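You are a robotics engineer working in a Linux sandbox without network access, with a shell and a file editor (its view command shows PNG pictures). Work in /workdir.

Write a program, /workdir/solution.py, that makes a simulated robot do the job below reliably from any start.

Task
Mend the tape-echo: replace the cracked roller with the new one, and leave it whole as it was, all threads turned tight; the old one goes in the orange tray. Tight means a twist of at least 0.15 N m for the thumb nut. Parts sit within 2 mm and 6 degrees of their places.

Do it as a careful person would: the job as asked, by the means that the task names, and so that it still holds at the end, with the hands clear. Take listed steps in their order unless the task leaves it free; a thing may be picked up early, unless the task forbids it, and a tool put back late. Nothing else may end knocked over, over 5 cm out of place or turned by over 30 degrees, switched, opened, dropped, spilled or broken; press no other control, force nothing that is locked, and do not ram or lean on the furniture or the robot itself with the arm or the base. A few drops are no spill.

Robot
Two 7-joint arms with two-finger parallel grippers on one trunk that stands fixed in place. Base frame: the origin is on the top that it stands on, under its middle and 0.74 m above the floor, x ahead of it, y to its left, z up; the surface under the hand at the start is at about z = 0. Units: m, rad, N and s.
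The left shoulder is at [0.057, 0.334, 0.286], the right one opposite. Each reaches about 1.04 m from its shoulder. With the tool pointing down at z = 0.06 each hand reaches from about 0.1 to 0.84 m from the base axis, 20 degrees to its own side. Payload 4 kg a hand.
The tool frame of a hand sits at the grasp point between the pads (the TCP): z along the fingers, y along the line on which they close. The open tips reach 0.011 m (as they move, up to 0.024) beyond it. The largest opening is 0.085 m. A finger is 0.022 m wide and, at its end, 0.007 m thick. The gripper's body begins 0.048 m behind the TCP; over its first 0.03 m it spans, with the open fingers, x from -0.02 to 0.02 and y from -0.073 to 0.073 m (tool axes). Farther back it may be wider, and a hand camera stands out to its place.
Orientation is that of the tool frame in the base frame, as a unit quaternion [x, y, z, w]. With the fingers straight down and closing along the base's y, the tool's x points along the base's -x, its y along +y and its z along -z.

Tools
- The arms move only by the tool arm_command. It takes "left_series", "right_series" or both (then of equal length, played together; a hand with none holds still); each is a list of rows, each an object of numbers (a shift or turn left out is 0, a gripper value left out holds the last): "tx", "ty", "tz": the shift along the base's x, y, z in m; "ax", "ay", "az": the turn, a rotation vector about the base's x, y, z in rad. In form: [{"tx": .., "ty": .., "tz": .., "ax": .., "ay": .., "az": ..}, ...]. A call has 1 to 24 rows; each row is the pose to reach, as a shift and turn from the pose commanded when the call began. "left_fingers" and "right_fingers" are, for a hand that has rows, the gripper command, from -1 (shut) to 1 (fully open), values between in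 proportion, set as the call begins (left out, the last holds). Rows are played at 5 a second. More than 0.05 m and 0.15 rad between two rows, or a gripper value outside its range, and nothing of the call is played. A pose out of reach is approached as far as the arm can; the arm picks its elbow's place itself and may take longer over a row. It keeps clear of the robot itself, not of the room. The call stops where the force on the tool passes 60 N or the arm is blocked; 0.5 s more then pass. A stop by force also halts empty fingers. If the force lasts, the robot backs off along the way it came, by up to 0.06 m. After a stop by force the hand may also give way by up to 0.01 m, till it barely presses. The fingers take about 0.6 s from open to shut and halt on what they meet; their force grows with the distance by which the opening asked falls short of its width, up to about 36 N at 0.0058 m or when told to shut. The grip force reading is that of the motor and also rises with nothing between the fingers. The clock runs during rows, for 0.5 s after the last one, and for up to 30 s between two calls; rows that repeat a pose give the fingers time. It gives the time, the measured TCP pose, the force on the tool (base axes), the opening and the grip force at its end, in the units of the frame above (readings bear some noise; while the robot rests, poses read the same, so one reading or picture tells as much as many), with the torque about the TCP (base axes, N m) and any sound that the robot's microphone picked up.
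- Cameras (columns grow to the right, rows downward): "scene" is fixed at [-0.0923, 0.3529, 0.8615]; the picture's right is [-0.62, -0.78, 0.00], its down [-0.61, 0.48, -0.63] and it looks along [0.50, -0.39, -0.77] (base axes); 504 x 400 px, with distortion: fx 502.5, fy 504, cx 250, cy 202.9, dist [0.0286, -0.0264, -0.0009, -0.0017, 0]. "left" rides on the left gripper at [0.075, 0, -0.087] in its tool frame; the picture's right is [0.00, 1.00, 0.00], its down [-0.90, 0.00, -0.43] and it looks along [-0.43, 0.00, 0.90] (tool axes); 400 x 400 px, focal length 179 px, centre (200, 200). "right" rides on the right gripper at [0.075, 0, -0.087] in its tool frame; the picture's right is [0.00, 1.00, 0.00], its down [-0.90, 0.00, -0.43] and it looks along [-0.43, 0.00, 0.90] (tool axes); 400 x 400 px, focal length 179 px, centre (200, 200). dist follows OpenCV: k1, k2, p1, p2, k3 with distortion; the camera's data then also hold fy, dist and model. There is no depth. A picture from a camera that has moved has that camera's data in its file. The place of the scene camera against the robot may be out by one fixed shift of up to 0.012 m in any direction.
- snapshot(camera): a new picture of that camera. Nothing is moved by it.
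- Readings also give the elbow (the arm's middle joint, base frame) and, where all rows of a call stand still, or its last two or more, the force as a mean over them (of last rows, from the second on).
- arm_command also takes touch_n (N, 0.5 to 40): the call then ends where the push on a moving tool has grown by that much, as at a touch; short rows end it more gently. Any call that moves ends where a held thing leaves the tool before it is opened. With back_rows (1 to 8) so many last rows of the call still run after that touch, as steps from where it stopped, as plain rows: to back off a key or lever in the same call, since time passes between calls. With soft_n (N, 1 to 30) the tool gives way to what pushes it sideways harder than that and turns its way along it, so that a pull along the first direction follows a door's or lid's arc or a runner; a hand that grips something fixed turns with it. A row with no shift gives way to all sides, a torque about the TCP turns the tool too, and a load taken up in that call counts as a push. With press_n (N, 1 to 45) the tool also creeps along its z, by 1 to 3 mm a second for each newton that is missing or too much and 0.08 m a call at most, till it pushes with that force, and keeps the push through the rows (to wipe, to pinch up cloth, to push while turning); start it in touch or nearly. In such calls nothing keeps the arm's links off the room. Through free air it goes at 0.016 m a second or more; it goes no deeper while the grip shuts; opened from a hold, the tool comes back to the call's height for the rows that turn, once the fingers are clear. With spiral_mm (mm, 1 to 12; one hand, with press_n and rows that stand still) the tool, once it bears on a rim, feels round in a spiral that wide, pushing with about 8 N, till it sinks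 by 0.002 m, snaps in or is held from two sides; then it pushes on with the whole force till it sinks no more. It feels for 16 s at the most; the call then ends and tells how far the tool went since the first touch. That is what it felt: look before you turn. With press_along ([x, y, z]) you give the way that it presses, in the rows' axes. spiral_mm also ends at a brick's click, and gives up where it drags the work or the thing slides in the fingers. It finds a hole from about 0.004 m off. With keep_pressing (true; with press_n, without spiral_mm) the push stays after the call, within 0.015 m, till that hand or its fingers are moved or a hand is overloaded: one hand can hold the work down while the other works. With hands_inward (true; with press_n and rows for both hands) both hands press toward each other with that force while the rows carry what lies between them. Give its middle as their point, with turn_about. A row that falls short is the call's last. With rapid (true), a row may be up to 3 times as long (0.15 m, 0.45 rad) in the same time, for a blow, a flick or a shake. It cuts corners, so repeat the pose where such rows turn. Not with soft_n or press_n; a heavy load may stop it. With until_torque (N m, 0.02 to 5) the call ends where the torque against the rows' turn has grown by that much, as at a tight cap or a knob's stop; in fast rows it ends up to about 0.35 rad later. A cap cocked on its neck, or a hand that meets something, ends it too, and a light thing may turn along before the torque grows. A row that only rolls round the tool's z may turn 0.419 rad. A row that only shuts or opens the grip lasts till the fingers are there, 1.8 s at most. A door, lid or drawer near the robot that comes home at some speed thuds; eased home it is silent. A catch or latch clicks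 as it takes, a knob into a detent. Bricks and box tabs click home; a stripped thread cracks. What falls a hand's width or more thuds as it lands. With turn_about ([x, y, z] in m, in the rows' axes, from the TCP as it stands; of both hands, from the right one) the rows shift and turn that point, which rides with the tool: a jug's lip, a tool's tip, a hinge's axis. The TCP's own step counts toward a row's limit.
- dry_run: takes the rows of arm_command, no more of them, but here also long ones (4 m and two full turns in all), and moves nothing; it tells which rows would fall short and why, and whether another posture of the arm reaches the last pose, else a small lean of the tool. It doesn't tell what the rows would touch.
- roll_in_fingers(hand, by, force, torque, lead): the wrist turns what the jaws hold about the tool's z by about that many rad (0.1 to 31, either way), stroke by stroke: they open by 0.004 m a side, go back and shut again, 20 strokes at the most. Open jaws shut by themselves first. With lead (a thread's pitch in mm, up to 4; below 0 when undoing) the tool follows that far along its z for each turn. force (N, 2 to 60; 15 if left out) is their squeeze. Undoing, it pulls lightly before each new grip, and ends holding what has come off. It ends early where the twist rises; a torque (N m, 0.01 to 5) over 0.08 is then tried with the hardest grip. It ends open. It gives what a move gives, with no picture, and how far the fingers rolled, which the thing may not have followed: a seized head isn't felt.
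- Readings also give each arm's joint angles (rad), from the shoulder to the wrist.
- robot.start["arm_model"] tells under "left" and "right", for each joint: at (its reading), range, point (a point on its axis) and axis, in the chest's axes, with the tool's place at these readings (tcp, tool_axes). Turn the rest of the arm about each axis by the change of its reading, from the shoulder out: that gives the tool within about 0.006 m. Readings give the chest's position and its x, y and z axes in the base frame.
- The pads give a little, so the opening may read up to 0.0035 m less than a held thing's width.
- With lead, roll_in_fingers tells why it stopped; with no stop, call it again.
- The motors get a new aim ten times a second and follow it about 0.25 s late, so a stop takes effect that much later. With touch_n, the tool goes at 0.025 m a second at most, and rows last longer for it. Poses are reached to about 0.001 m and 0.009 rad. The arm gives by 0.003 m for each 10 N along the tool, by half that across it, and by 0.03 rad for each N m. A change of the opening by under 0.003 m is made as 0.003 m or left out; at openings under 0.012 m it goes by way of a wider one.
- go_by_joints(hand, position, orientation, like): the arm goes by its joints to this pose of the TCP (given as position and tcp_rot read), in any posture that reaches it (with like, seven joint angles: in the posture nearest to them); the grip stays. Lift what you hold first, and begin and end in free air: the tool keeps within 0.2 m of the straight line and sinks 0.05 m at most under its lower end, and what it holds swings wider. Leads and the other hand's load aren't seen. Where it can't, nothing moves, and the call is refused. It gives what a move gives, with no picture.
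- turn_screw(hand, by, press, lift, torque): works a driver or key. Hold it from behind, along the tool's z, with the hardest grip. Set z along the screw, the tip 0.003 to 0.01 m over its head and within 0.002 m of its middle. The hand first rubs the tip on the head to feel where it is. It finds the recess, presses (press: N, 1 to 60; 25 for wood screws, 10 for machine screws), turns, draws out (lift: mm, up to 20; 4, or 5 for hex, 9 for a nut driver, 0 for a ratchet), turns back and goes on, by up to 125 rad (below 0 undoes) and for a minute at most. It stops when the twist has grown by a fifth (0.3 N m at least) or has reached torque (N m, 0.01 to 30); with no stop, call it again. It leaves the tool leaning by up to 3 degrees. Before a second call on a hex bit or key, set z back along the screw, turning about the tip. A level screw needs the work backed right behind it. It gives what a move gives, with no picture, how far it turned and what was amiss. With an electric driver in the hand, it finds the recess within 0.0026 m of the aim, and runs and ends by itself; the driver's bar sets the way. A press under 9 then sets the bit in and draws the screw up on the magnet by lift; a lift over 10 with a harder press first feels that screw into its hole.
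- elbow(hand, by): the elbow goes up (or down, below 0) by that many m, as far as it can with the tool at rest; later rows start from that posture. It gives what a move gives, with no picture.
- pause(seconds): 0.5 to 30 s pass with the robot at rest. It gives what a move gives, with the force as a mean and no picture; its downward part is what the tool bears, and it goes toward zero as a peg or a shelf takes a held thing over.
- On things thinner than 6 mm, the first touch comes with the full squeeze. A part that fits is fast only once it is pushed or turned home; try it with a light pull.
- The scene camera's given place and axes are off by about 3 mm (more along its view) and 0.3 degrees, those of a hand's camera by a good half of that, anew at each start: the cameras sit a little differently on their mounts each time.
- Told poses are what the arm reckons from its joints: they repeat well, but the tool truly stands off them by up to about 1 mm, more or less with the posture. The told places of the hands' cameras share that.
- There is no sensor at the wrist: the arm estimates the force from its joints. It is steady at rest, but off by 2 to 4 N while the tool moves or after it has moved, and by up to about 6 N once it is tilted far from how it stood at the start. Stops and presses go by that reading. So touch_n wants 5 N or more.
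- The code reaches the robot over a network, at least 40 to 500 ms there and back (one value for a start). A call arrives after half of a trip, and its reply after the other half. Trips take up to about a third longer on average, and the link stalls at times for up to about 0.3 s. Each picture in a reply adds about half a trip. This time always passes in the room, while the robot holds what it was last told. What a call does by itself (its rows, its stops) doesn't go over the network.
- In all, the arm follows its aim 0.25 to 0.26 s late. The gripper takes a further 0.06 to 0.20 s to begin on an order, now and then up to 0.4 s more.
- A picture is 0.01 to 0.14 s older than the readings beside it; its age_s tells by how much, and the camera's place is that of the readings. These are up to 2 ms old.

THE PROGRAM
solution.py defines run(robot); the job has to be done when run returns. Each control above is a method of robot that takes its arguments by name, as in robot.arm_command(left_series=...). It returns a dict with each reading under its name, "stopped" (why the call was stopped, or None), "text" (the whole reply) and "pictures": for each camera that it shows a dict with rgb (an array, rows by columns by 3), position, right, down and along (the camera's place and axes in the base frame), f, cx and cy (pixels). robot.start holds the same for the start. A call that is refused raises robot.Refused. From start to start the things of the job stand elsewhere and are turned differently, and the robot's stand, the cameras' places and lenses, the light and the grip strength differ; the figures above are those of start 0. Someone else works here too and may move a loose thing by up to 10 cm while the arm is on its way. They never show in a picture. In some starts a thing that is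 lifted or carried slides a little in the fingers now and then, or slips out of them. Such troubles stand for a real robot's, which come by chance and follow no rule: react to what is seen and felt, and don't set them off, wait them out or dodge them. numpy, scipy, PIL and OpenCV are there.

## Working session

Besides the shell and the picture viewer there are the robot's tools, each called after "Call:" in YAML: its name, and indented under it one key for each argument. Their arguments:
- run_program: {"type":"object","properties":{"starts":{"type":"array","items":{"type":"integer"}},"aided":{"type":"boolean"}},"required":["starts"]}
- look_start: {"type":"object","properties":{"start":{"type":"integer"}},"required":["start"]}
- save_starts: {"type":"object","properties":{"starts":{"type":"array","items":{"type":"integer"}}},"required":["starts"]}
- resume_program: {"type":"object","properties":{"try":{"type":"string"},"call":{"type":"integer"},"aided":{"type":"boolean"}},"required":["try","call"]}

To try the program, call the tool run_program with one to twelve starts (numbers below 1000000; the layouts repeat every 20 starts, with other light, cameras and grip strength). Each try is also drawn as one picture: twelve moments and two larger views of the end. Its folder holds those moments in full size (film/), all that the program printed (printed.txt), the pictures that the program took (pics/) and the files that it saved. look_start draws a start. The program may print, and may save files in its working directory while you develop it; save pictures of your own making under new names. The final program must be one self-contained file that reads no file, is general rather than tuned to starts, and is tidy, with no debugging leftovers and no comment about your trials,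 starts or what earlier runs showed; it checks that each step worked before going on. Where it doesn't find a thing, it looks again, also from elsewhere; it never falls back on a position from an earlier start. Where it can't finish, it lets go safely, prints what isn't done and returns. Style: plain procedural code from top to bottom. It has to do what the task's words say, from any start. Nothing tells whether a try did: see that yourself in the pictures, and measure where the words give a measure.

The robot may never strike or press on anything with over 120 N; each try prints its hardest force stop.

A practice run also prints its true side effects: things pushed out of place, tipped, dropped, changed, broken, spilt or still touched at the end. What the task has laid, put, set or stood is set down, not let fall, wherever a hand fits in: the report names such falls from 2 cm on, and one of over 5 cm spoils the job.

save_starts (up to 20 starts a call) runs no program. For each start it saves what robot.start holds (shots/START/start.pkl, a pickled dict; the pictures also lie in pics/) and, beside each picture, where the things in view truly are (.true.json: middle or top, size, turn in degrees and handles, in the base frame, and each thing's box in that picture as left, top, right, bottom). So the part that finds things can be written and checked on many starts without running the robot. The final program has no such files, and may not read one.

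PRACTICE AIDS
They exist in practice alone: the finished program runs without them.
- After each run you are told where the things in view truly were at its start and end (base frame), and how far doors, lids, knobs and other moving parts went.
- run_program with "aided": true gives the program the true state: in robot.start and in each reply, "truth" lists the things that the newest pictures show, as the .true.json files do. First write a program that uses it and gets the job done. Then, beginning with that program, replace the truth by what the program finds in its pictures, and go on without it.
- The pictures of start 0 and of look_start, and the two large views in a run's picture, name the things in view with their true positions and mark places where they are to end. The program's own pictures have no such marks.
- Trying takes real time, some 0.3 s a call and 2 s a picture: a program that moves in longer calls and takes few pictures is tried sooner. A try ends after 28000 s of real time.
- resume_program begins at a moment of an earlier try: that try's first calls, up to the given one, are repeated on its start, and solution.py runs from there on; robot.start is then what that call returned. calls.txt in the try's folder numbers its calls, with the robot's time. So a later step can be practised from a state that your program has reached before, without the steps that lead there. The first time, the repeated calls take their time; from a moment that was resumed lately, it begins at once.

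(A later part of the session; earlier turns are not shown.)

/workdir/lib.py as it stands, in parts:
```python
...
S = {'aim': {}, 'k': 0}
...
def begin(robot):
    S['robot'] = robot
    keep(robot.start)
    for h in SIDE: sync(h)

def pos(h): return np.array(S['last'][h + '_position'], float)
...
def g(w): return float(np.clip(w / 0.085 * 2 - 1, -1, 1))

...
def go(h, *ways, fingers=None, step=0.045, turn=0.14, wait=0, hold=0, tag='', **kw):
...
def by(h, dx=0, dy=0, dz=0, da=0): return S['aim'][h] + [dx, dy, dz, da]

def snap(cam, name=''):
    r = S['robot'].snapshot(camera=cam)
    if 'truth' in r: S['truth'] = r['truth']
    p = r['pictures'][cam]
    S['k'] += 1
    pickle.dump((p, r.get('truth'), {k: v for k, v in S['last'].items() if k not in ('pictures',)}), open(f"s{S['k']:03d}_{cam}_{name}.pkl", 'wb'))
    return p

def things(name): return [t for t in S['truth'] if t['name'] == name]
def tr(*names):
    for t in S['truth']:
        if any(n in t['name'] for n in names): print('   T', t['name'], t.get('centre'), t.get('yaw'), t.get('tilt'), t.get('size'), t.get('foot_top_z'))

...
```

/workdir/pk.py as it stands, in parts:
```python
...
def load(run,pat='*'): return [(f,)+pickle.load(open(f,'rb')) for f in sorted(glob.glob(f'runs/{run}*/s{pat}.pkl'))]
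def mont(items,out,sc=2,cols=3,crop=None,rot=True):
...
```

```bash
cd /workdir; cat e5.py; ls runs; ls runs/006_start0; cat runs/006_start0/calls.txt | tail -40
```

```text
def run(robot):
    begin(robot)
    ex, ey = things('tape echo')[0]['centre'][:2]
    h, o = ('left', 'right') if ey > 0 else ('right', 'left')
    s = SIDE[h]
    untangle()
    both([0.33, 0.17, 0.32, 0], [0.33, -0.17, 0.32, 0])
    snap('left', 'over'); snap('right', 'over')
    go(o, [0.38, -s * 0.52, 0.36, -s * 1.1], tag='park')
    go(h, [ex + 0.02, ey, 0.22, 0]); snap(h, 'echo')
    for a in (0, 1.57, 3.14):
        go(h, [ex - 0.012, ey, 0.16, s * a], rapid=True); snap(h, 'echo')
    go(h, [ex - 0.012, ey + s * 0.082, 0.15, s * 3.14], rapid=True); snap(h, 'nut')
    go(h, [ex - 0.012, ey + s * 0.082, 0.15, 0], rapid=True); snap(h, 'nut')
    r = things('new roller')
    if r:
        c = r[0]['centre']
        go(h, [c[0], c[1], 0.16, 0]); snap(h, 'roller'); tr('roller')
        go(h, [c[0], c[1], 0.085, 0], fingers=g(0.045)); snap(h, 'roller'); tr('roller')
    print(S['last'][h + '_joint angles'])
002_start0
003_start0
004_start0
005_start0
006_start0
006_start8
007_start1
007_start11
007_start12
007_start14
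007_start16
007_start17
007_start2
007_start3
007_start4
007_start6
007_start7
007_start8
calls.txt
film
film.png
pics
printed.txt
s001_left_over.pkl
s002_right_over.pkl
s003_left_echo.pkl
s004_left_nut.pkl
s005_left_nut.pkl
s006_left_nut.pkl
s007_left_nut.pkl
s008_left_pull.pkl
s009_left_pull.pkl
s010_left_held.pkl
s011_left_set.pkl
s012_left_lying.pkl
s013_left_nut.pkl
s014_left_pull.pkl
s015_left_pull.pkl
s016_left_held.pkl
s017_left_set.pkl
s018_left_lying.pkl
s019_left_cover.pkl
s020_left_cover.pkl
s021_left_cover.pkl
s022_left_coverheld.pkl
s023_left_coverheld.pkl
s024_left_coverlying.pkl
s025_left_inside.pkl
s026_left_inside.pkl
s027_left_inside.pkl
s028_left_inside.pkl
solution.py
53 152.4 s arm_command
54 158.1 s arm_command
55 163.5 s arm_command
56 169.4 s arm_command
57 169.4 s snapshot
58 170.3 s arm_command
59 175.6 s arm_command
60 181.3 s arm_command
61 181.3 s snapshot
62 185.1 s arm_command
63 185.1 s snapshot
64 187.3 s arm_command
65 188.8 s arm_command
66 188.9 s snapshot
67 190.7 s arm_command
68 190.8 s snapshot
69 192.8 s arm_command
70 195.4 s arm_command
71 195.5 s snapshot
72 197.3 s arm_command
73 197.4 s snapshot
74 199.0 s arm_command
75 199.0 s snapshot
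76 200.7 s arm_command
77 200.7 s snapshot
78 203.7 s arm_command
79 203.8 s snapshot
80 205.0 s arm_command
81 206.5 s arm_command
82 208.6 s arm_command
83 208.7 s snapshot
84 210.3 s arm_command
85 210.3 s snapshot
86 211.6 s arm_command
87 211.6 s snapshot
88 213.6 s arm_command
89 213.7 s snapshot
90 215.5 s arm_command
91 215.6 s snapshot
92 219.1 s arm_command
```

```bash
cd /workdir; python3 -c "
from pk import *
L=load('006_start0')
sel=[l for l in L if any(k in l[0] for k in ('s025','s026','s027','s028','s024','s018'))]
mont([(l[0].split('/')[-1],l[1]['rgb']) for l in sel],'v/a.png',sc=1.6,cols=3)
for t in L[-1][2]: print(t)
"; nproc
```

```text
{'name': 'new roller', 'centre': [0.368, 0.181, 0.015], 'size': [0.028, 0.028, 0.012], 'yaw': -14.0, 'tilt': 0, 'foot_top_z': [0.009, 0.021]}
{'name': 'brass spacer', 'centre': [0.256, -0.025, 0.079], 'size': [0.019, 0.019, 0.006], 'yaw': -90.0, 'tilt': 0, 'foot_top_z': [0.076, 0.082]}
{'name': 'head cover', 'centre': [0.225, -0.16, 0.028], 'size': [0.192, 0.056, 0.038], 'yaw': -180.0, 'tilt': 0, 'foot_top_z': [0.009, 0.047]}
{'name': 'spindle cap', 'centre': [0.256, -0.025, 0.087], 'size': [0.016, 0.016, 0.01], 'yaw': -90.0, 'tilt': 0, 'foot_top_z': [0.082, 0.092]}
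{'name': 'thumb nut', 'centre': [0.213, -0.235, 0.016], 'size': [0.024, 0.024, 0.014], 'yaw': 2.0, 'tilt': 0, 'foot_top_z': [0.009, 0.023]}
{'name': 'thumb nut', 'centre': [0.275, -0.235, 0.016], 'size': [0.024, 0.024, 0.014], 'yaw': 121.0, 'tilt': 0, 'foot_top_z': [0.009, 0.023]}
{'name': 'cracked roller', 'centre': [0.256, -0.025, 0.07], 'size': [0.028, 0.028, 0.012], 'yaw': -90.0, 'tilt': 0, 'foot_top_z': [0.064, 0.076]}
{'name': 'orange tray', 'top': [0.37, -0.205, 0.013], 'size': [0.08, 0.07], 'yaw': -90.0}
{'name': 'echo blend knob', 'centre': [0.334, -0.05, 0.067], 'handles': [[0.334, -0.05, 0.068]], 'moves': 'turns', 'axis': [0.0, 0.0, -1.0], 'pivot': [0.334, -0.05, 0.059], 'now': 0.0, 'shut_open': [-135.0, 135.0]}
{'name': 'echo speed knob', 'centre': [0.333, 0.02, 0.067], 'handles': [[0.333, 0.02, 0.068]], 'moves': 'turns', 'axis': [0.0, 0.0, -1.0], 'pivot': [0.333, 0.02, 0.059], 'now': 0.0, 'shut_open': [-135.0, 135.0]}
{'name': 'tape echo', 'centre': [0.274, 0.02, 0.06], 'size': [0.26, 0.17, 0.101], 'yaw': -90.0, 'tilt': 0, 'foot_top_z': [0.009, 0.11]}
{'name': 'green parts board', 'centre': [0.285, 0.02, 0.005], 'size': [0.58, 0.29, 0.009], 'yaw': -90.0, 'tilt': 0, 'foot_top_z': [0.0, 0.009]}
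{'name': 'echo repeats knob', 'centre': [0.333, 0.09, 0.067], 'handles': [[0.333, 0.09, 0.068]], 'moves': 'turns', 'axis': [0.0, 0.0, -1.0], 'pivot': [0.333, 0.09, 0.059], 'now': 0.0, 'shut_open': [-135.0, 135.0]}
{'name': 'scrap tray', 'centre': [0.37, -0.205, 0.021], 'size': [0.09, 0.08, 0.024], 'yaw': -90.0, 'tilt': 0, 'foot_top_z': [0.009, 0.033]}
{'name': 'leaflet', 'centre': [0.554, -0.048, 0.133], 'size': [0.42, 0.193, 0.265], 'yaw': -88.0, 'tilt': 0, 'foot_top_z': [0.0, 0.265]}
2
```

View /workdir/v/a.png

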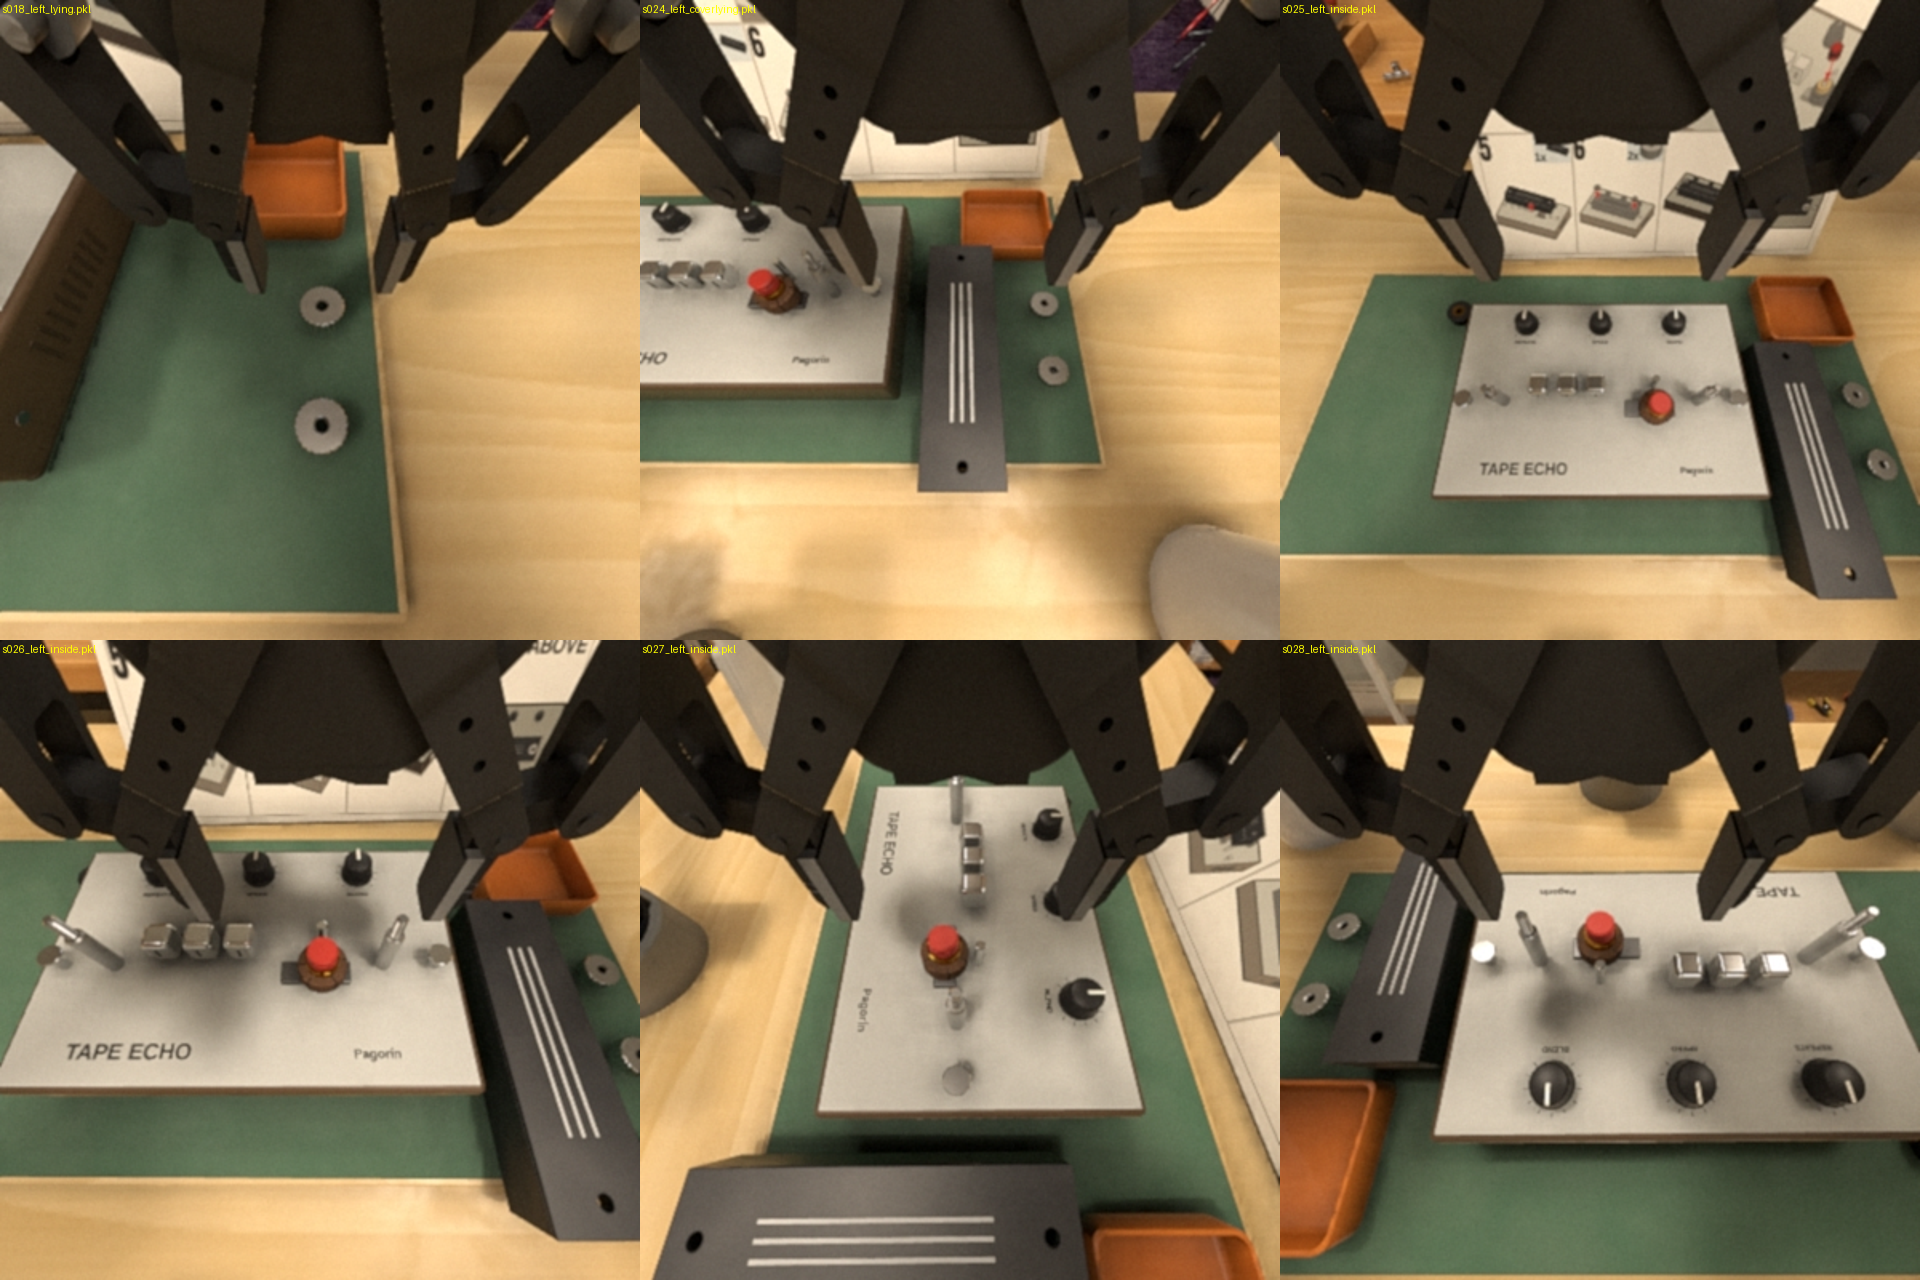

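```bash
cd /workdir; cat > e6.py <<'EOF'
def cen(name, i=0): return np.array(things(name)[i]['centre'][:2])
def run(robot):
    begin(robot); S['maxn'] = 120; S['maxt'] = 200
    h = 'left'; s = 1
    ex, ey = 0.2745, 0.02
    sp = np.array([0.256, -0.025]); A = np.radians(-25)
    go(h, [*sp, 0.15, A], fingers=g(0.036), tag='over'); snap(h, 'cap')
    spots = {'cap': (ex - 0.06, ey + 0.005), 'spacer': (ex - 0.06, ey + 0.05)}
    for name, z, op in (('cap', 0.107, 0.030), ('spacer', 0.1005, 0.030), ('roller', 0.089, 0.038)):
        go(h, [*sp, 0.135, A], fingers=g(op), tag='over ' + name); snap(h, name)
        go(h, [*sp, z, A], step=0.015, tag='down'); snap(h, name)
        go(h, by(h), fingers=-1, hold=2, tag='grip'); snap(h, name + 'grip'); tr(name)
        go(h, by(h, dz=0.003), step=0.003, hold=1, tag='pull')
        go(h, by(h, dz=0.005), step=0.003, hold=1, tag='pull'); snap(h, name + 'pull'); tr(name, 'echo ')
        if S['aim'][h][2] - pos(h)[2] > 0.004: print('stuck'); return
        go(h, [*sp, 0.14, A], step=0.012, tag='lift'); snap(h, name + 'held'); tr(name)
        if name != 'roller':
            p = spots[name]
            dz = 0.06 - {'cap': 0.082, 'spacer': 0.076}[name]
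            go(h, [*p, 0.14, 0], [*p, z + dz + 0.006, 0], tag='carry')
            go(h, [*p, z + dz - 0.004, 0], step=0.004, touch_n=5, tag='set')
            go(h, [*p, 0.14, 0], fingers=g(0.04), wait=3, tag='free'); snap(h, name + 'lying'); tr(name)
        else:
            p = (0.37, -0.205)
            go(h, [*p, 0.14, 0], fingers=-1, tag='carry'); snap(h, 'tray')
            go(h, [*p, 0.046, 0], tag='down')
            go(h, [*p, 0.034, 0], step=0.004, touch_n=5, tag='set')
            go(h, [*p, 0.14, 0], fingers=g(0.04), wait=3, tag='free'); snap(h, name + 'lying'); tr(name)
    for a in (0, 1.57, 3.14):
        go(h, [*sp, 0.135, a], rapid=True, fingers=1); snap(h, 'spindle')
    go(h, [*sp, 0.15, 0], rapid=True)
    tr('')
EOF
cat lib.py e6.py > solution.py; python3 mock.py 0 | tail -3 | cut -c1-200
```

```text
   T drum key [0.779, 0.349, 0.066] -70.0 0 [0.042, 0.043, 0.012] [0.06, 0.072]
   T drum tension gauge [0.81, 0.21, 0.112] -90.0 0 [0.064, 0.064, 0.104] [0.06, 0.164]
calls 33 clock 49.29999999999999
```

Call:
resume_program:
  try: "006_start0"
  call: 92
  aided: true

```text
start 0: the program ran to its end; ended at 273 s after 56 calls; force stops 0; side effects: none; picture: runs/008_start0/film.png
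truly, at the start (base frame, m): new roller middle [0.368, 0.181, 0.015], turned -14.0 degrees; head cover middle [0.263, 0.02, 0.079], turned -90.0 degrees; thumb nut middle [0.263, 0.102, 0.105], turned -90.0 degrees; thumb nut middle [0.263, -0.062, 0.105], turned -90.0 degrees; orange tray top [0.37, -0.205, 0.013], turned -90.0 degrees; leaflet middle [0.554, -0.048, 0.133], turned -88.0 degrees; echo blend knob middle [0.334, -0.05, 0.067], turned to 0.0 degrees (shut -135.0, open 135.0); scrap tray middle [0.37, -0.205, 0.021], turned -90.0 degrees; echo speed knob middle [0.334, 0.02, 0.067], turned to 0.0 degrees (shut -135.0, open 135.0); echo repeats knob middle [0.334, 0.09, 0.067], turned to 0.0 degrees (shut -135.0, open 135.0); tape echo middle [0.275, 0.02, 0.06], turned -90.0 degrees; green parts board middle [0.285, 0.02, 0.005], turned -90.0 degrees; drum key middle [0.779, 0.349, 0.066], turned -70.0 degrees; drum tension gauge middle [0.81, 0.21, 0.112], turned -90.0 degrees
truly, at the end (base frame, m): new roller middle [0.368, 0.181, 0.015], turned -14.0 degrees; brass spacer middle [0.215, 0.071, 0.062], turned -66.0 degrees; head cover middle [0.225, -0.16, 0.028], turned -180.0 degrees; spindle cap middle [0.214, 0.026, 0.064], turned -67.0 degrees; thumb nut middle [0.213, -0.235, 0.016], turned 2.0 degrees; thumb nut middle [0.275, -0.235, 0.016], turned 121.0 degrees; cracked roller middle [0.37, -0.205, 0.019], turned -65.0 degrees; orange tray top [0.37, -0.205, 0.013], turned -90.0 degrees; echo blend knob middle [0.334, -0.05, 0.067], turned to 0.0 degrees (shut -135.0, open 135.0); echo speed knob middle [0.333, 0.02, 0.067], turned to 0.0 degrees (shut -135.0, open 135.0); tape echo middle [0.274, 0.02, 0.06], turned -90.0 degrees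; green parts board middle [0.285, 0.02, 0.005], turned -90.0 degrees; echo repeats knob middle [0.333, 0.09, 0.067], turned to 0.0 degrees (shut -135.0, open 135.0); scrap tray middle [0.37, -0.205, 0.021], turned -90.0 degrees; leaflet middle [0.554, -0.048, 0.133], turned -88.0 degrees
truly, parts that move: echo blend knob turns from -135 (shut) to 135 (open) degrees: 0 at the start, 0 to 0 on the way, 0 at the end; echo speed knob turns from -135 (shut) to 135 (open) degrees: 0 at the start, 0 to 0 on the way, 0 at the end; echo repeats knob turns from -135 (shut) to 135 (open) degrees: 0 at the start, 0 to 0 on the way, 0 at the end
 
[260.5 3304] set l p=[0.3695, -0.2051, 0.0377] e=[-0.5, -0.1, 3.7] yaw=-0.0/0.0 t=[-0.1, 0.1] q7=1.609 el=[0.36, 0.09, 0.45] F=[0.1, -1.0, 2.5] Mz=0.06 gap=0.028 ff=36.0 ["stopped in row 3 (left hand): the force on the tool changed by as much as was asked; the commanded pose now lies on the row's line, as far along as the tool got"]
[263.2 3307] free l p=[0.3704, -0.2053, 0.1397] e=[0.4, -0.3, -0.3] yaw=-0.0/0.0 t=[-0.1, 0.1] q7=1.677 el=[0.34, 0.1, 0.5] F=[0.2, 1.7, -0.4] Mz=0.01 gap=0.0395 ff=0.0 
   T new roller [0.368, 0.181, 0.015] -14.0 0 [0.028, 0.028, 0.012] [0.009, 0.021]
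   T cracked roller [0.37, -0.205, 0.019] -65.0 0 [0.028, 0.028, 0.012] [0.013, 0.025]
[265.7 3310]  l p=[0.2567, -0.0254, 0.1353] e=[0.7, -0.4, 0.3] yaw=0.1/0.0 t=[0.1, 0.0] q7=1.377 el=[0.31, 0.24, 0.61] F=[-0.2, 0.2, -1.1] Mz=0.18 gap=0.0848 ff=0.1 
[268.2 3313]  l p=[0.2569, -0.0253, 0.1345] e=[0.9, -0.3, -0.5] yaw=90.0/90.0 t=[0.0, 0.0] q7=0.574 el=[0.14, 0.17, 0.67] F=[-0.7, -0.4, -0.3] Mz=0.11 gap=0.0848 ff=0.2 
[270.1 3315]  l p=[0.2565, -0.0253, 0.1348] e=[0.5, -0.3, -0.2] yaw=180.2/179.9 t=[-0.1, 0.2] q7=-0.229 el=[-0.02, 0.04, 0.58] F=[-0.3, 1.9, -0.5] Mz=0.17 gap=0.0848 ff=0.0 
[273.1 3319]  l p=[0.2564, -0.0249, 0.1495] e=[0.4, 0.1, -0.5] yaw=0.0/0.0 t=[0.0, 0.0] q7=1.403 el=[0.31, 0.24, 0.62] F=[-0.7, 0.3, -0.1] Mz=0.06 gap=0.0848 ff=0.0 
   T new roller [0.368, 0.181, 0.015] -14.0 0 [0.028, 0.028, 0.012] [0.009, 0.021]
   T brass spacer [0.215, 0.071, 0.062] -66.0 0 [0.019, 0.019, 0.006] [0.059, 0.065]
   T head cover [0.225, -0.16, 0.028] -180.0 0 [0.192, 0.056, 0.038] [0.009, 0.047]
   T spindle cap [0.214, 0.026, 0.064] -67.0 0 [0.016, 0.016, 0.01] [0.059, 0.069]
   T thumb nut [0.213, -0.235, 0.016] 2.0 0 [0.024, 0.024, 0.014] [0.009, 0.023]
   T thumb nut [0.275, -0.235, 0.016] 121.0 0 [0.024, 0.024, 0.014] [0.009, 0.023]
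   T cracked roller [0.37, -0.205, 0.019] -65.0 0 [0.028, 0.028, 0.012] [0.013, 0.025]
   T orange tray None -90.0 None [0.08, 0.07] None
   T echo blend knob [0.334, -0.05, 0.067] None None None None
   T echo speed knob [0.333, 0.02, 0.067] None None None None
   T tape echo [0.274, 0.02, 0.06] -90.0 0 [0.26, 0.17, 0.101] [0.009, 0.11]
   T green parts board [0.285, 0.02, 0.005] -90.0 0 [0.58, 0.29, 0.009] [0.0, 0.009]
   T echo repeats knob [0.333, 0.09, 0.067] None None None None
   T scrap tray [0.37, -0.205, 0.021] -90.0 0 [0.09, 0.08, 0.024] [0.009, 0.033]
   T leaflet [0.554, -0.048, 0.133] -88.0 0 [0.42, 0.193, 0.265] [0.0, 0.265]
```

```bash
cd /workdir; head -60 runs/008_start0/printed.txt | cut -c1-210; python3 -c "
from pk import *
L=load('008_start0')
mont([(l[0].split('/')[-1],l[1]['rgb']) for l in L],'v/a.png',sc=2,cols=6,crop=(120,120,280,280))
"
```

```text
[220.5 3221] over l p=[0.2555, -0.0245, 0.1497] e=[-0.5, 0.5, -0.3] yaw=-25.2/-25.0 t=[-0.0, -0.1] q7=1.742 el=[0.33, 0.25, 0.59] F=[-0.2, -0.2, -0.4] Mz=0.04 gap=0.0356 ff=0.0 
[221.9 3223] over cap l p=[0.2552, -0.0252, 0.1345] e=[-0.8, -0.2, -0.5] yaw=-25.2/-25.0 t=[-0.0, -0.1] q7=1.719 el=[0.34, 0.24, 0.59] F=[-0.8, 0.4, -0.2] Mz=0.03 gap=0.0297 ff=0.0 
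[223.7 3225] down l p=[0.2557, -0.0252, 0.1071] e=[-0.3, -0.2, 0.1] yaw=-25.1/-25.0 t=[-0.0, -0.1] q7=1.679 el=[0.35, 0.23, 0.58] F=[-1.2, 0.4, 1.0] Mz=0.18 gap=0.0297 ff=0.0 
[225.4 3230] grip l p=[0.2556, -0.0254, 0.107] e=[-0.4, -0.4, 0.0] yaw=-25.1/-25.0 t=[0.1, -0.0] q7=1.679 el=[0.35, 0.23, 0.58] F=[-1.4, -0.1, 0.7] Mz=0.17 gap=0.0157 ff=35.5 
   T spindle cap [0.256, -0.025, 0.087] -91.0 0 [0.016, 0.016, 0.01] [0.082, 0.092]
[226.7 3234] pull l p=[0.2558, -0.0254, 0.1099] e=[-0.2, -0.4, -0.1] yaw=-25.1/-25.0 t=[-0.0, -0.1] q7=1.684 el=[0.35, 0.23, 0.58] F=[-0.6, -0.3, -0.5] Mz=-0.07 gap=0.0157 ff=36.2 ['heard: pop']
[227.9 3237] pull l p=[0.2556, -0.0252, 0.115] e=[-0.4, -0.2, 0.0] yaw=-25.1/-25.0 t=[-0.0, -0.1] q7=1.693 el=[0.34, 0.23, 0.58] F=[-1.2, 0.5, -1.0] Mz=-0.06 gap=0.0157 ff=36.2 
   T spindle cap [0.256, -0.025, 0.095] -92.0 1 [0.016, 0.016, 0.01] [0.09, 0.1]
   T echo blend knob [0.334, -0.05, 0.067] None None None None
   T echo speed knob [0.333, 0.02, 0.067] None None None None
   T echo repeats knob [0.333, 0.09, 0.067] None None None None
[229.2 3241] lift l p=[0.2555, -0.0246, 0.1403] e=[-0.5, 0.4, 0.3] yaw=-25.1/-25.0 t=[-0.0, -0.1] q7=1.731 el=[0.34, 0.24, 0.59] F=[0.4, 1.3, -1.5] Mz=-0.01 gap=0.0157 ff=35.7 
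   T spindle cap [0.256, -0.025, 0.12] -92.0 1 [0.016, 0.016, 0.01] [0.115, 0.125]
[231.1 3244] carry l p=[0.2142, 0.0253, 0.0904] e=[-0.3, 0.3, -0.6] yaw=-0.3/0.0 t=[0.1, -0.1] q7=1.185 el=[0.3, 0.24, 0.61] F=[1.1, 1.0, 0.1] Mz=0.04 gap=0.0157 ff=36.4 
[232.5 3250] set l p=[0.2142, 0.0251, 0.0839] e=[-0.3, 0.1, 2.9] yaw=-0.3/0.0 t=[0.1, -0.1] q7=1.171 el=[0.31, 0.23, 0.61] F=[0.6, 1.1, 0.3] Mz=0.09 gap=0.0157 ff=35.8 ["stopped in row 3 (left hand): the force 
[234.4 3252] free l p=[0.2147, 0.0256, 0.1399] e=[0.2, 0.6, -0.1] yaw=0.2/0.0 t=[0.0, -0.1] q7=1.297 el=[0.29, 0.27, 0.64] F=[-1.0, 1.3, -1.4] Mz=0.03 gap=0.04 ff=0.1 
   T spindle cap [0.214, 0.026, 0.064] -67.0 0 [0.016, 0.016, 0.01] [0.059, 0.069]
[235.9 3254] over spacer l p=[0.2565, -0.0254, 0.1345] e=[0.5, -0.4, -0.5] yaw=-24.8/-25.0 t=[-0.1, 0.2] q7=1.723 el=[0.34, 0.24, 0.59] F=[-1.5, 2.6, -1.0] Mz=0.12 gap=0.03 ff=0.1 
[237.2 3256] down l p=[0.2561, -0.0249, 0.1003] e=[0.1, 0.1, -0.2] yaw=-24.7/-25.0 t=[-0.2, 0.0] q7=1.667 el=[0.35, 0.23, 0.58] F=[-1.0, 2.9, 1.0] Mz=0.13 gap=0.03 ff=0.1 
[238.7 3260] grip l p=[0.256, -0.025, 0.1004] e=[0.0, 0.0, -0.1] yaw=-24.7/-25.0 t=[-0.2, 0.0] q7=1.667 el=[0.35, 0.23, 0.57] F=[-1.6, 1.8, 0.5] Mz=0.09 gap=0.0176 ff=36.0 
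   T brass spacer [0.256, -0.025, 0.079] -91.0 0 [0.019, 0.019, 0.006] [0.076, 0.082]
[240.0 3263] pull l p=[0.2558, -0.0248, 0.1032] e=[-0.2, 0.2, -0.3] yaw=-24.7/-25.0 t=[-0.2, 0.0] q7=1.672 el=[0.35, 0.23, 0.58] F=[-1.0, 2.1, -0.9] Mz=0.16 gap=0.0176 ff=36.3 
[241.2 3266] pull l p=[0.2561, -0.025, 0.1089] e=[0.1, 0.0, 0.4] yaw=-24.7/-25.0 t=[-0.2, 0.0] q7=1.681 el=[0.35, 0.23, 0.58] F=[-1.2, 0.9, -1.1] Mz=0.04 gap=0.0176 ff=36.1 
   T brass spacer [0.256, -0.025, 0.087] -91.0 0 [0.019, 0.019, 0.006] [0.085, 0.09]
   T echo blend knob [0.334, -0.05, 0.067] None None None None
   T echo speed knob [0.333, 0.02, 0.067] None None None None
   T echo repeats knob [0.333, 0.09, 0.067] None None None None
[242.4 3270] lift l p=[0.2564, -0.0247, 0.1406] e=[0.4, 0.3, 0.6] yaw=-24.7/-25.0 t=[-0.2, 0.0] q7=1.731 el=[0.34, 0.25, 0.59] F=[0.4, 1.8, -1.1] Mz=-0.04 gap=0.0176 ff=35.4 
   T brass spacer [0.256, -0.025, 0.119] -91.0 0 [0.019, 0.019, 0.006] [0.116, 0.122]
[244.3 3273] carry l p=[0.2144, 0.0707, 0.0902] e=[-0.1, 0.7, -0.3] yaw=0.2/0.0 t=[0.2, -0.2] q7=1.199 el=[0.29, 0.27, 0.63] F=[0.1, 1.4, 0.0] Mz=0.09 gap=0.0176 ff=35.9 
[245.8 3276] set l p=[0.2147, 0.0704, 0.0832] e=[0.2, 0.4, 2.7] yaw=0.2/0.0 t=[0.2, -0.2] q7=1.178 el=[0.3, 0.26, 0.63] F=[-0.4, 0.5, 1.2] Mz=0.17 gap=0.0176 ff=36.2 ["stopped in row 3 (left hand): the force on
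[247.7 3279] free l p=[0.2144, 0.0692, 0.1404] e=[-0.1, -0.8, 0.4] yaw=0.3/0.0 t=[0.0, -0.3] q7=1.346 el=[0.27, 0.31, 0.65] F=[0.1, 0.6, -1.4] Mz=0.04 gap=0.0395 ff=0.1 
   T brass spacer [0.215, 0.071, 0.062] -66.0 0 [0.019, 0.019, 0.006] [0.059, 0.065]
[249.2 3282] over roller l p=[0.2563, -0.0253, 0.1339] e=[0.3, -0.3, -1.1] yaw=-24.7/-25.0 t=[-0.1, 0.2] q7=1.726 el=[0.34, 0.24, 0.59] F=[-1.0, 2.3, 0.3] Mz=0.0 gap=0.0395 ff=0.1 
[250.7 3284] down l p=[0.2557, -0.0259, 0.0888] e=[-0.3, -0.9, -0.2] yaw=-25.1/-25.0 t=[-0.1, 0.0] q7=1.66 el=[0.35, 0.22, 0.57] F=[-0.1, 0.5, 0.9] Mz=-0.06 gap=0.0395 ff=0.0 
[252.2 3287] grip l p=[0.2559, -0.0258, 0.0891] e=[-0.1, -0.8, 0.1] yaw=-25.1/-25.0 t=[-0.1, 0.0] q7=1.66 el=[0.35, 0.22, 0.57] F=[0.5, 0.6, 0.9] Mz=-0.09 gap=0.028 ff=35.7 
   T new roller [0.368, 0.181, 0.015] -14.0 0 [0.028, 0.028, 0.012] [0.009, 0.021]
   T cracked roller [0.256, -0.026, 0.07] -90.0 1 [0.028, 0.028, 0.012] [0.064, 0.076]
[253.5 3291] pull l p=[0.2557, -0.0257, 0.0922] e=[-0.3, -0.7, 0.2] yaw=-25.1/-25.0 t=[-0.2, 0.0] q7=1.665 el=[0.35, 0.22, 0.57] F=[0.6, -0.4, -0.3] Mz=0.07 gap=0.028 ff=35.6 
[254.7 3293] pull l p=[0.256, -0.0252, 0.0973] e=[0.0, -0.2, 0.3] yaw=-25.1/-25.0 t=[-0.2, 0.0] q7=1.672 el=[0.35, 0.23, 0.57] F=[-0.1, 0.0, -1.9] Mz=0.06 gap=0.028 ff=35.9 
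   T new roller [0.368, 0.181, 0.015] -14.0 0 [0.028, 0.028, 0.012] [0.009, 0.021]
   T cracked roller [0.256, -0.025, 0.078] -90.0 1 [0.028, 0.028, 0.012] [0.072, 0.084]
   T echo blend knob [0.334, -0.05, 0.067] None None None None
   T echo speed knob [0.333, 0.02, 0.067] None None None None
   T echo repeats knob [0.333, 0.09, 0.067] None None None None
[256.1 3296] lift l p=[0.2561, -0.0253, 0.1402] e=[0.1, -0.3, 0.2] yaw=-25.1/-25.0 t=[-0.2, 0.0] q7=1.742 el=[0.34, 0.24, 0.59] F=[0.7, 1.2, -1.6] Mz=-0.05 gap=0.028 ff=36.5 
   T new roller [0.368, 0.181, 0.015] -14.0 0 [0.028, 0.028, 0.012] [0.009, 0.021]
   T cracked roller [0.256, -0.025, 0.121] -90.0 1 [0.028, 0.028, 0.012] [0.115, 0.127]
[257.8 3299] carry l p=[0.3696, -0.2051, 0.1392] e=[-0.4, -0.1, -0.8] yaw=0.1/0.0 t=[0.1, 0.1] q7=1.674 el=[0.34, 0.1, 0.5] F=[-1.7, 1.7, -2.6] Mz=0.1 gap=0.028 ff=35.6 
[259.1 3302] down l p=[0.3702, -0.2063, 0.0456] e=[0.2, -1.3, -0.4] yaw=0.0/0.0 t=[-0.1, 0.0] q7=1.613 el=[0.36, 0.09, 0.46] F=[-0.1, 0.5, 0.7] Mz=-0.03 gap=0.028 ff=35.8 
[260.5 3304] set l p=[0.3695, -0.2051, 0.0377] e=[-0.5, -0.1, 3.7] yaw=-0.0/0.0 t=[-0.1, 0.1] q7=1.609 el=[0.36, 0.09, 0.45] F=[0.1, -1.0, 2.5] Mz=0.06 gap=0.028 ff=36.0 ["stopped in row 3 (left hand): the forc
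[263.2 3307] free l p=[0.3704, -0.2053, 0.1397] e=[0.4, -0.3, -0.3] yaw=-0.0/0.0 t=[-0.1, 0.1] q7=1.677 el=[0.34, 0.1, 0.5] F=[0.2, 1.7, -0.4] Mz=0.01 gap=0.0395 ff=0.0 
   T new roller [0.368, 0.181, 0.015] -14.0 0 [0.028, 0.028, 0.012] [0.009, 0.021]
   T cracked roller [0.37, -0.205, 0.019] -65.0 0 [0.028, 0.028, 0.012] [0.013, 0.025]
[265.7 3310]  l p=[0.2567, -0.0254, 0.1353] e=[0.7, -0.4, 0.3] yaw=0.1/0.0 t=[0.1, 0.0] q7=1.377 el=[0.31, 0.24, 0.61] F=[-0.2, 0.2, -1.1] Mz=0.18 gap=0.0848 ff=0.1 
[268.2 3313]  l p=[0.2569, -0.0253, 0.1345] e=[0.9, -0.3, -0.5] yaw=90.0/90.0 t=[0.0, 0.0] q7=0.574 el=[0.14, 0.17, 0.67] F=[-0.7, -0.4, -0.3] Mz=0.11 gap=0.0848 ff=0.2 
[270.1 3315]  l p=[0.2565, -0.0253, 0.1348] e=[0.5, -0.3, -0.2] yaw=180.2/179.9 t=[-0.1, 0.2] q7=-0.229 el=[-0.02, 0.04, 0.58] F=[-0.3, 1.9, -0.5] Mz=0.17 gap=0.0848 ff=0.0 
[273.1 3319]  l p=[0.2564, -0.0249, 0.1495] e=[0.4, 0.1, -0.5] yaw=0.0/0.0 t=[0.0, 0.0] q7=1.403 el=[0.31, 0.24, 0.62] F=[-0.7, 0.3, -0.1] Mz=0.06 gap=0.0848 ff=0.0 
   T new roller [0.368, 0.181, 0.015] -14.0 0 [0.028, 0.028, 0.012] [0.009, 0.021]
   T brass spacer [0.215, 0.071, 0.062] -66.0 0 [0.019, 0.019, 0.006] [0.059, 0.065]
```

View /workdir/v/a.png

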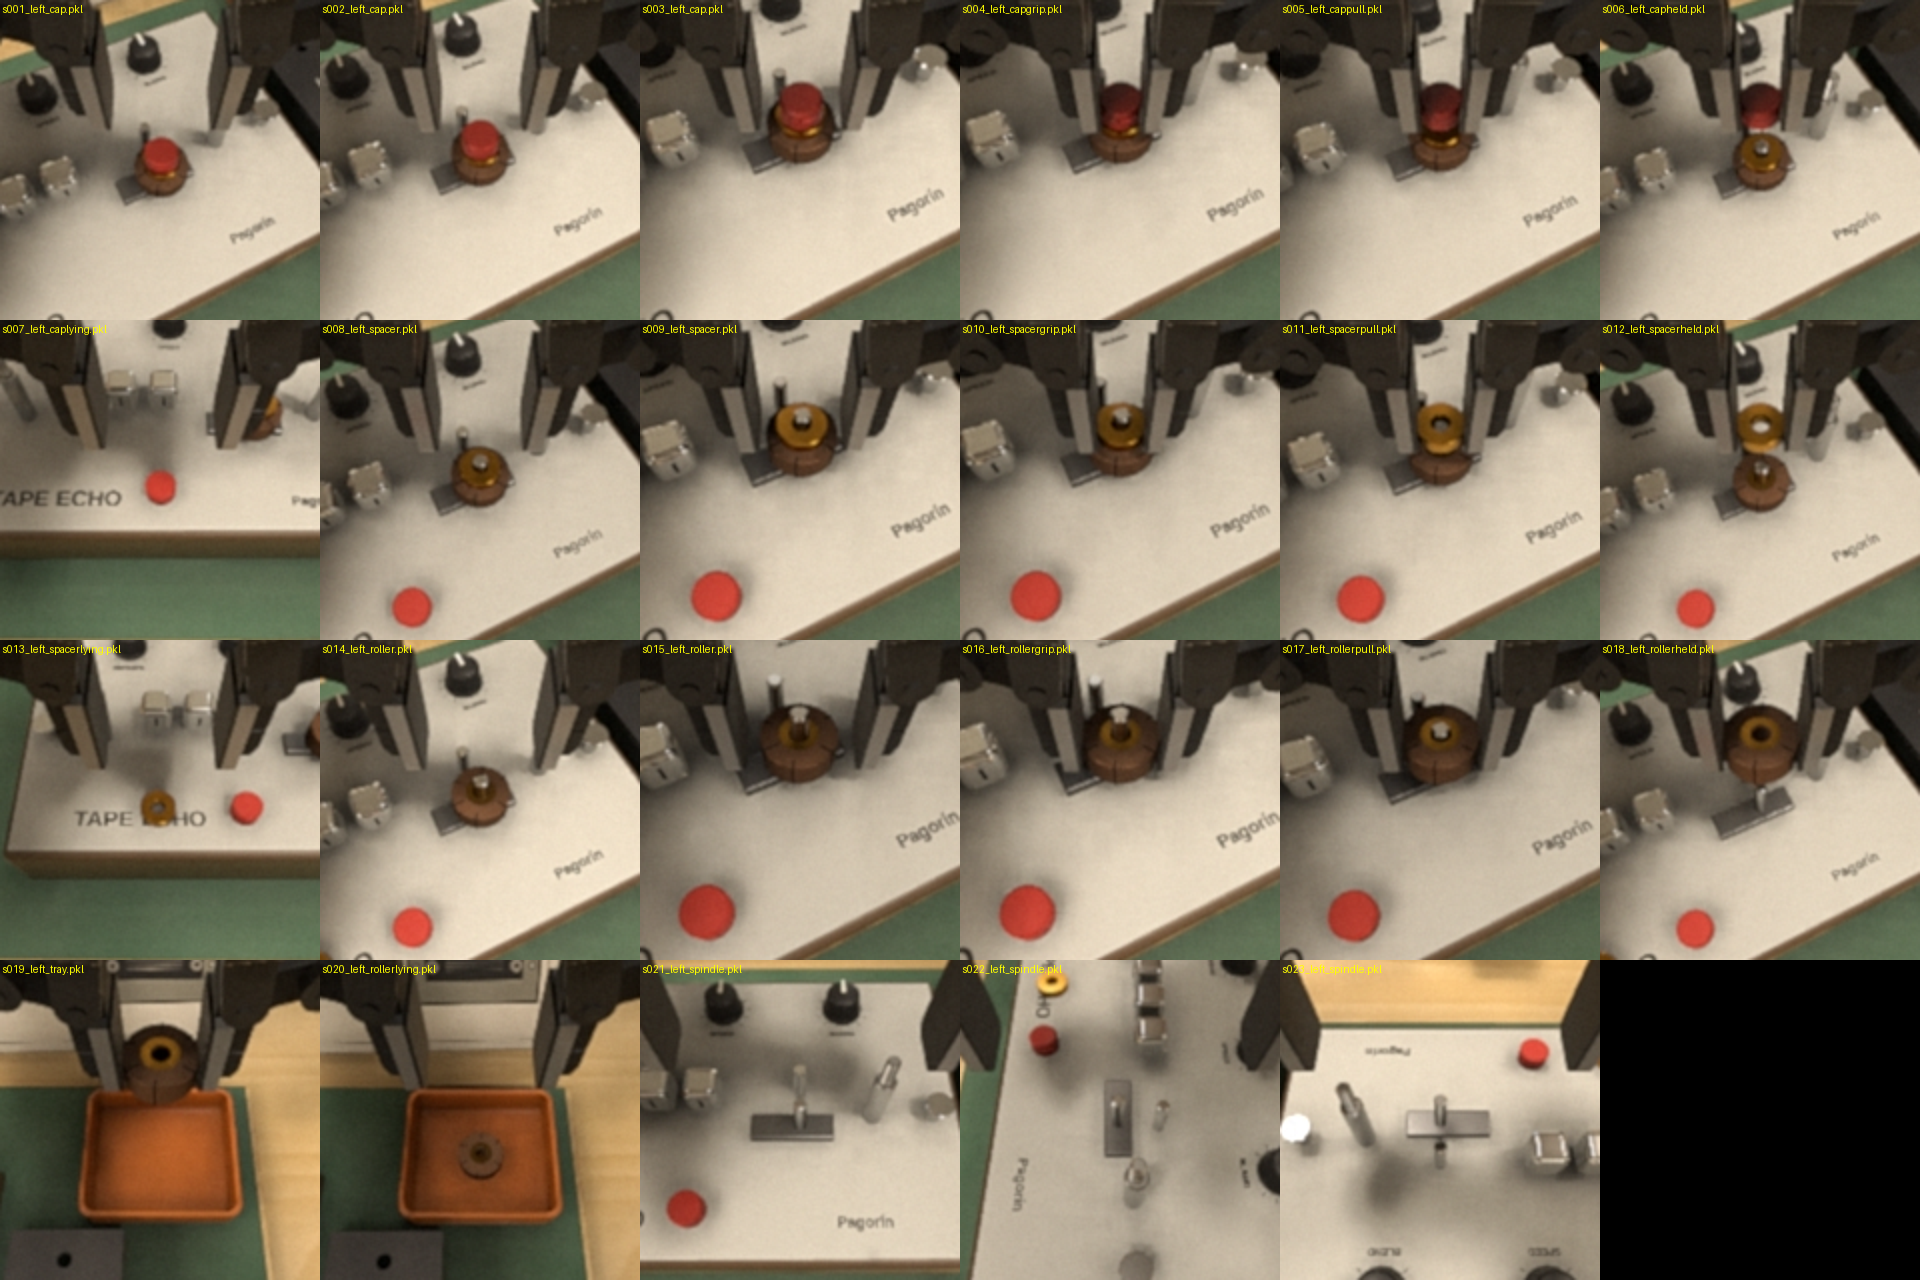

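```bash
cd /workdir; head -3 runs/008_start0/calls.txt; tail -3 runs/008_start0/calls.txt; cat > e7.py <<'EOF'
def cen(name, i=0): return np.array(things(name)[i]['centre'][:2])
def run(robot):
    begin(robot); S['maxn'] = 160; S['maxt'] = 300
    h = 'left'; s = 1
    ex, ey = 0.2745, 0.02
    sp = np.array([0.256, -0.025]); A = np.radians(-25)
    parts = (('new roller', (0.368, 0.181), 0.034, 0.089, 0.040, np.pi/2*0), ('spacer', (0.2147, 0.0706), 0.0835, 0.1005, 0.034, 0), ('cap', (0.2142, 0.0255), 0.084, 0.107, 0.034, 0))
    for name, p, zg, z, op, a in parts:
        go(h, [*p, 0.14, a], fingers=g(op), tag='over ' + name); snap(h, 'lying')
        go(h, [*p, zg + 0.03, a], tag='near'); snap(h, 'lying')
        go(h, [*p, zg, a], step=0.015, tag='down')
        go(h, by(h), fingers=-1, hold=2, tag='grip'); tr(name)
        go(h, [*p, 0.14, a], [*sp, 0.14, A], [*sp, 0.12, A], tag='carry'); snap(h, 'held'); tr(name)
        go(h, [*sp, z - 0.003, A], step=0.004, touch_n=6, tag='insert'); snap(h, 'in'); tr(name)
        if name == 'cap':
            go(h, by(h), hold=5, press_n=15, tag='press'); snap(h, 'in'); tr(name)
        go(h, [*sp, 0.14, A], fingers=g(op), wait=3, tag='free'); snap(h, 'placed'); tr(name)
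    # cover
    spot = (0.225, -0.16)
    go(h, [*spot, 0.14, 0], fingers=g(0.075)); snap(h, 'coverlying')
    go(h, [*spot, 0.0476, 0], tag='down')
    go(h, by(h), fingers=-1, hold=2, tag='grip'); tr('cover')
    c = (ex - 0.012, ey)
    go(h, [*spot, 0.158, 0], tag='lift'); snap(h, 'coverheld')
    go(h, [*c, 0.158, np.pi / 2], tag='carry'); snap(h, 'coverheld'); tr('cover')
    go(h, [*c, 0.115, np.pi / 2], step=0.015, touch_n=8, tag='lower'); snap(h, 'coverheld'); tr('cover')
    go(h, [*c, 0.094, np.pi / 2], step=0.004, touch_n=6, tag='seat'); snap(h, 'coverheld'); tr('cover')
    go(h, [*c, 0.16, np.pi / 2], fingers=g(0.075), wait=3, tag='free'); snap(h, 'coveron'); tr('cover')
    go(h, [*c, 0.16, 0], rapid=True); snap(h, 'coveron')
    tr('')
EOF
cat lib.py e7.py > solution.py; python3 mock.py 0 | tail -1 | cut -c1-200
```

```text
1 1.5 s arm_command
2 2.7 s arm_command
3 2.8 s snapshot
146 270.1 s arm_command
147 270.2 s snapshot
148 273.1 s arm_command
calls 31 clock 49.29999999999999
```

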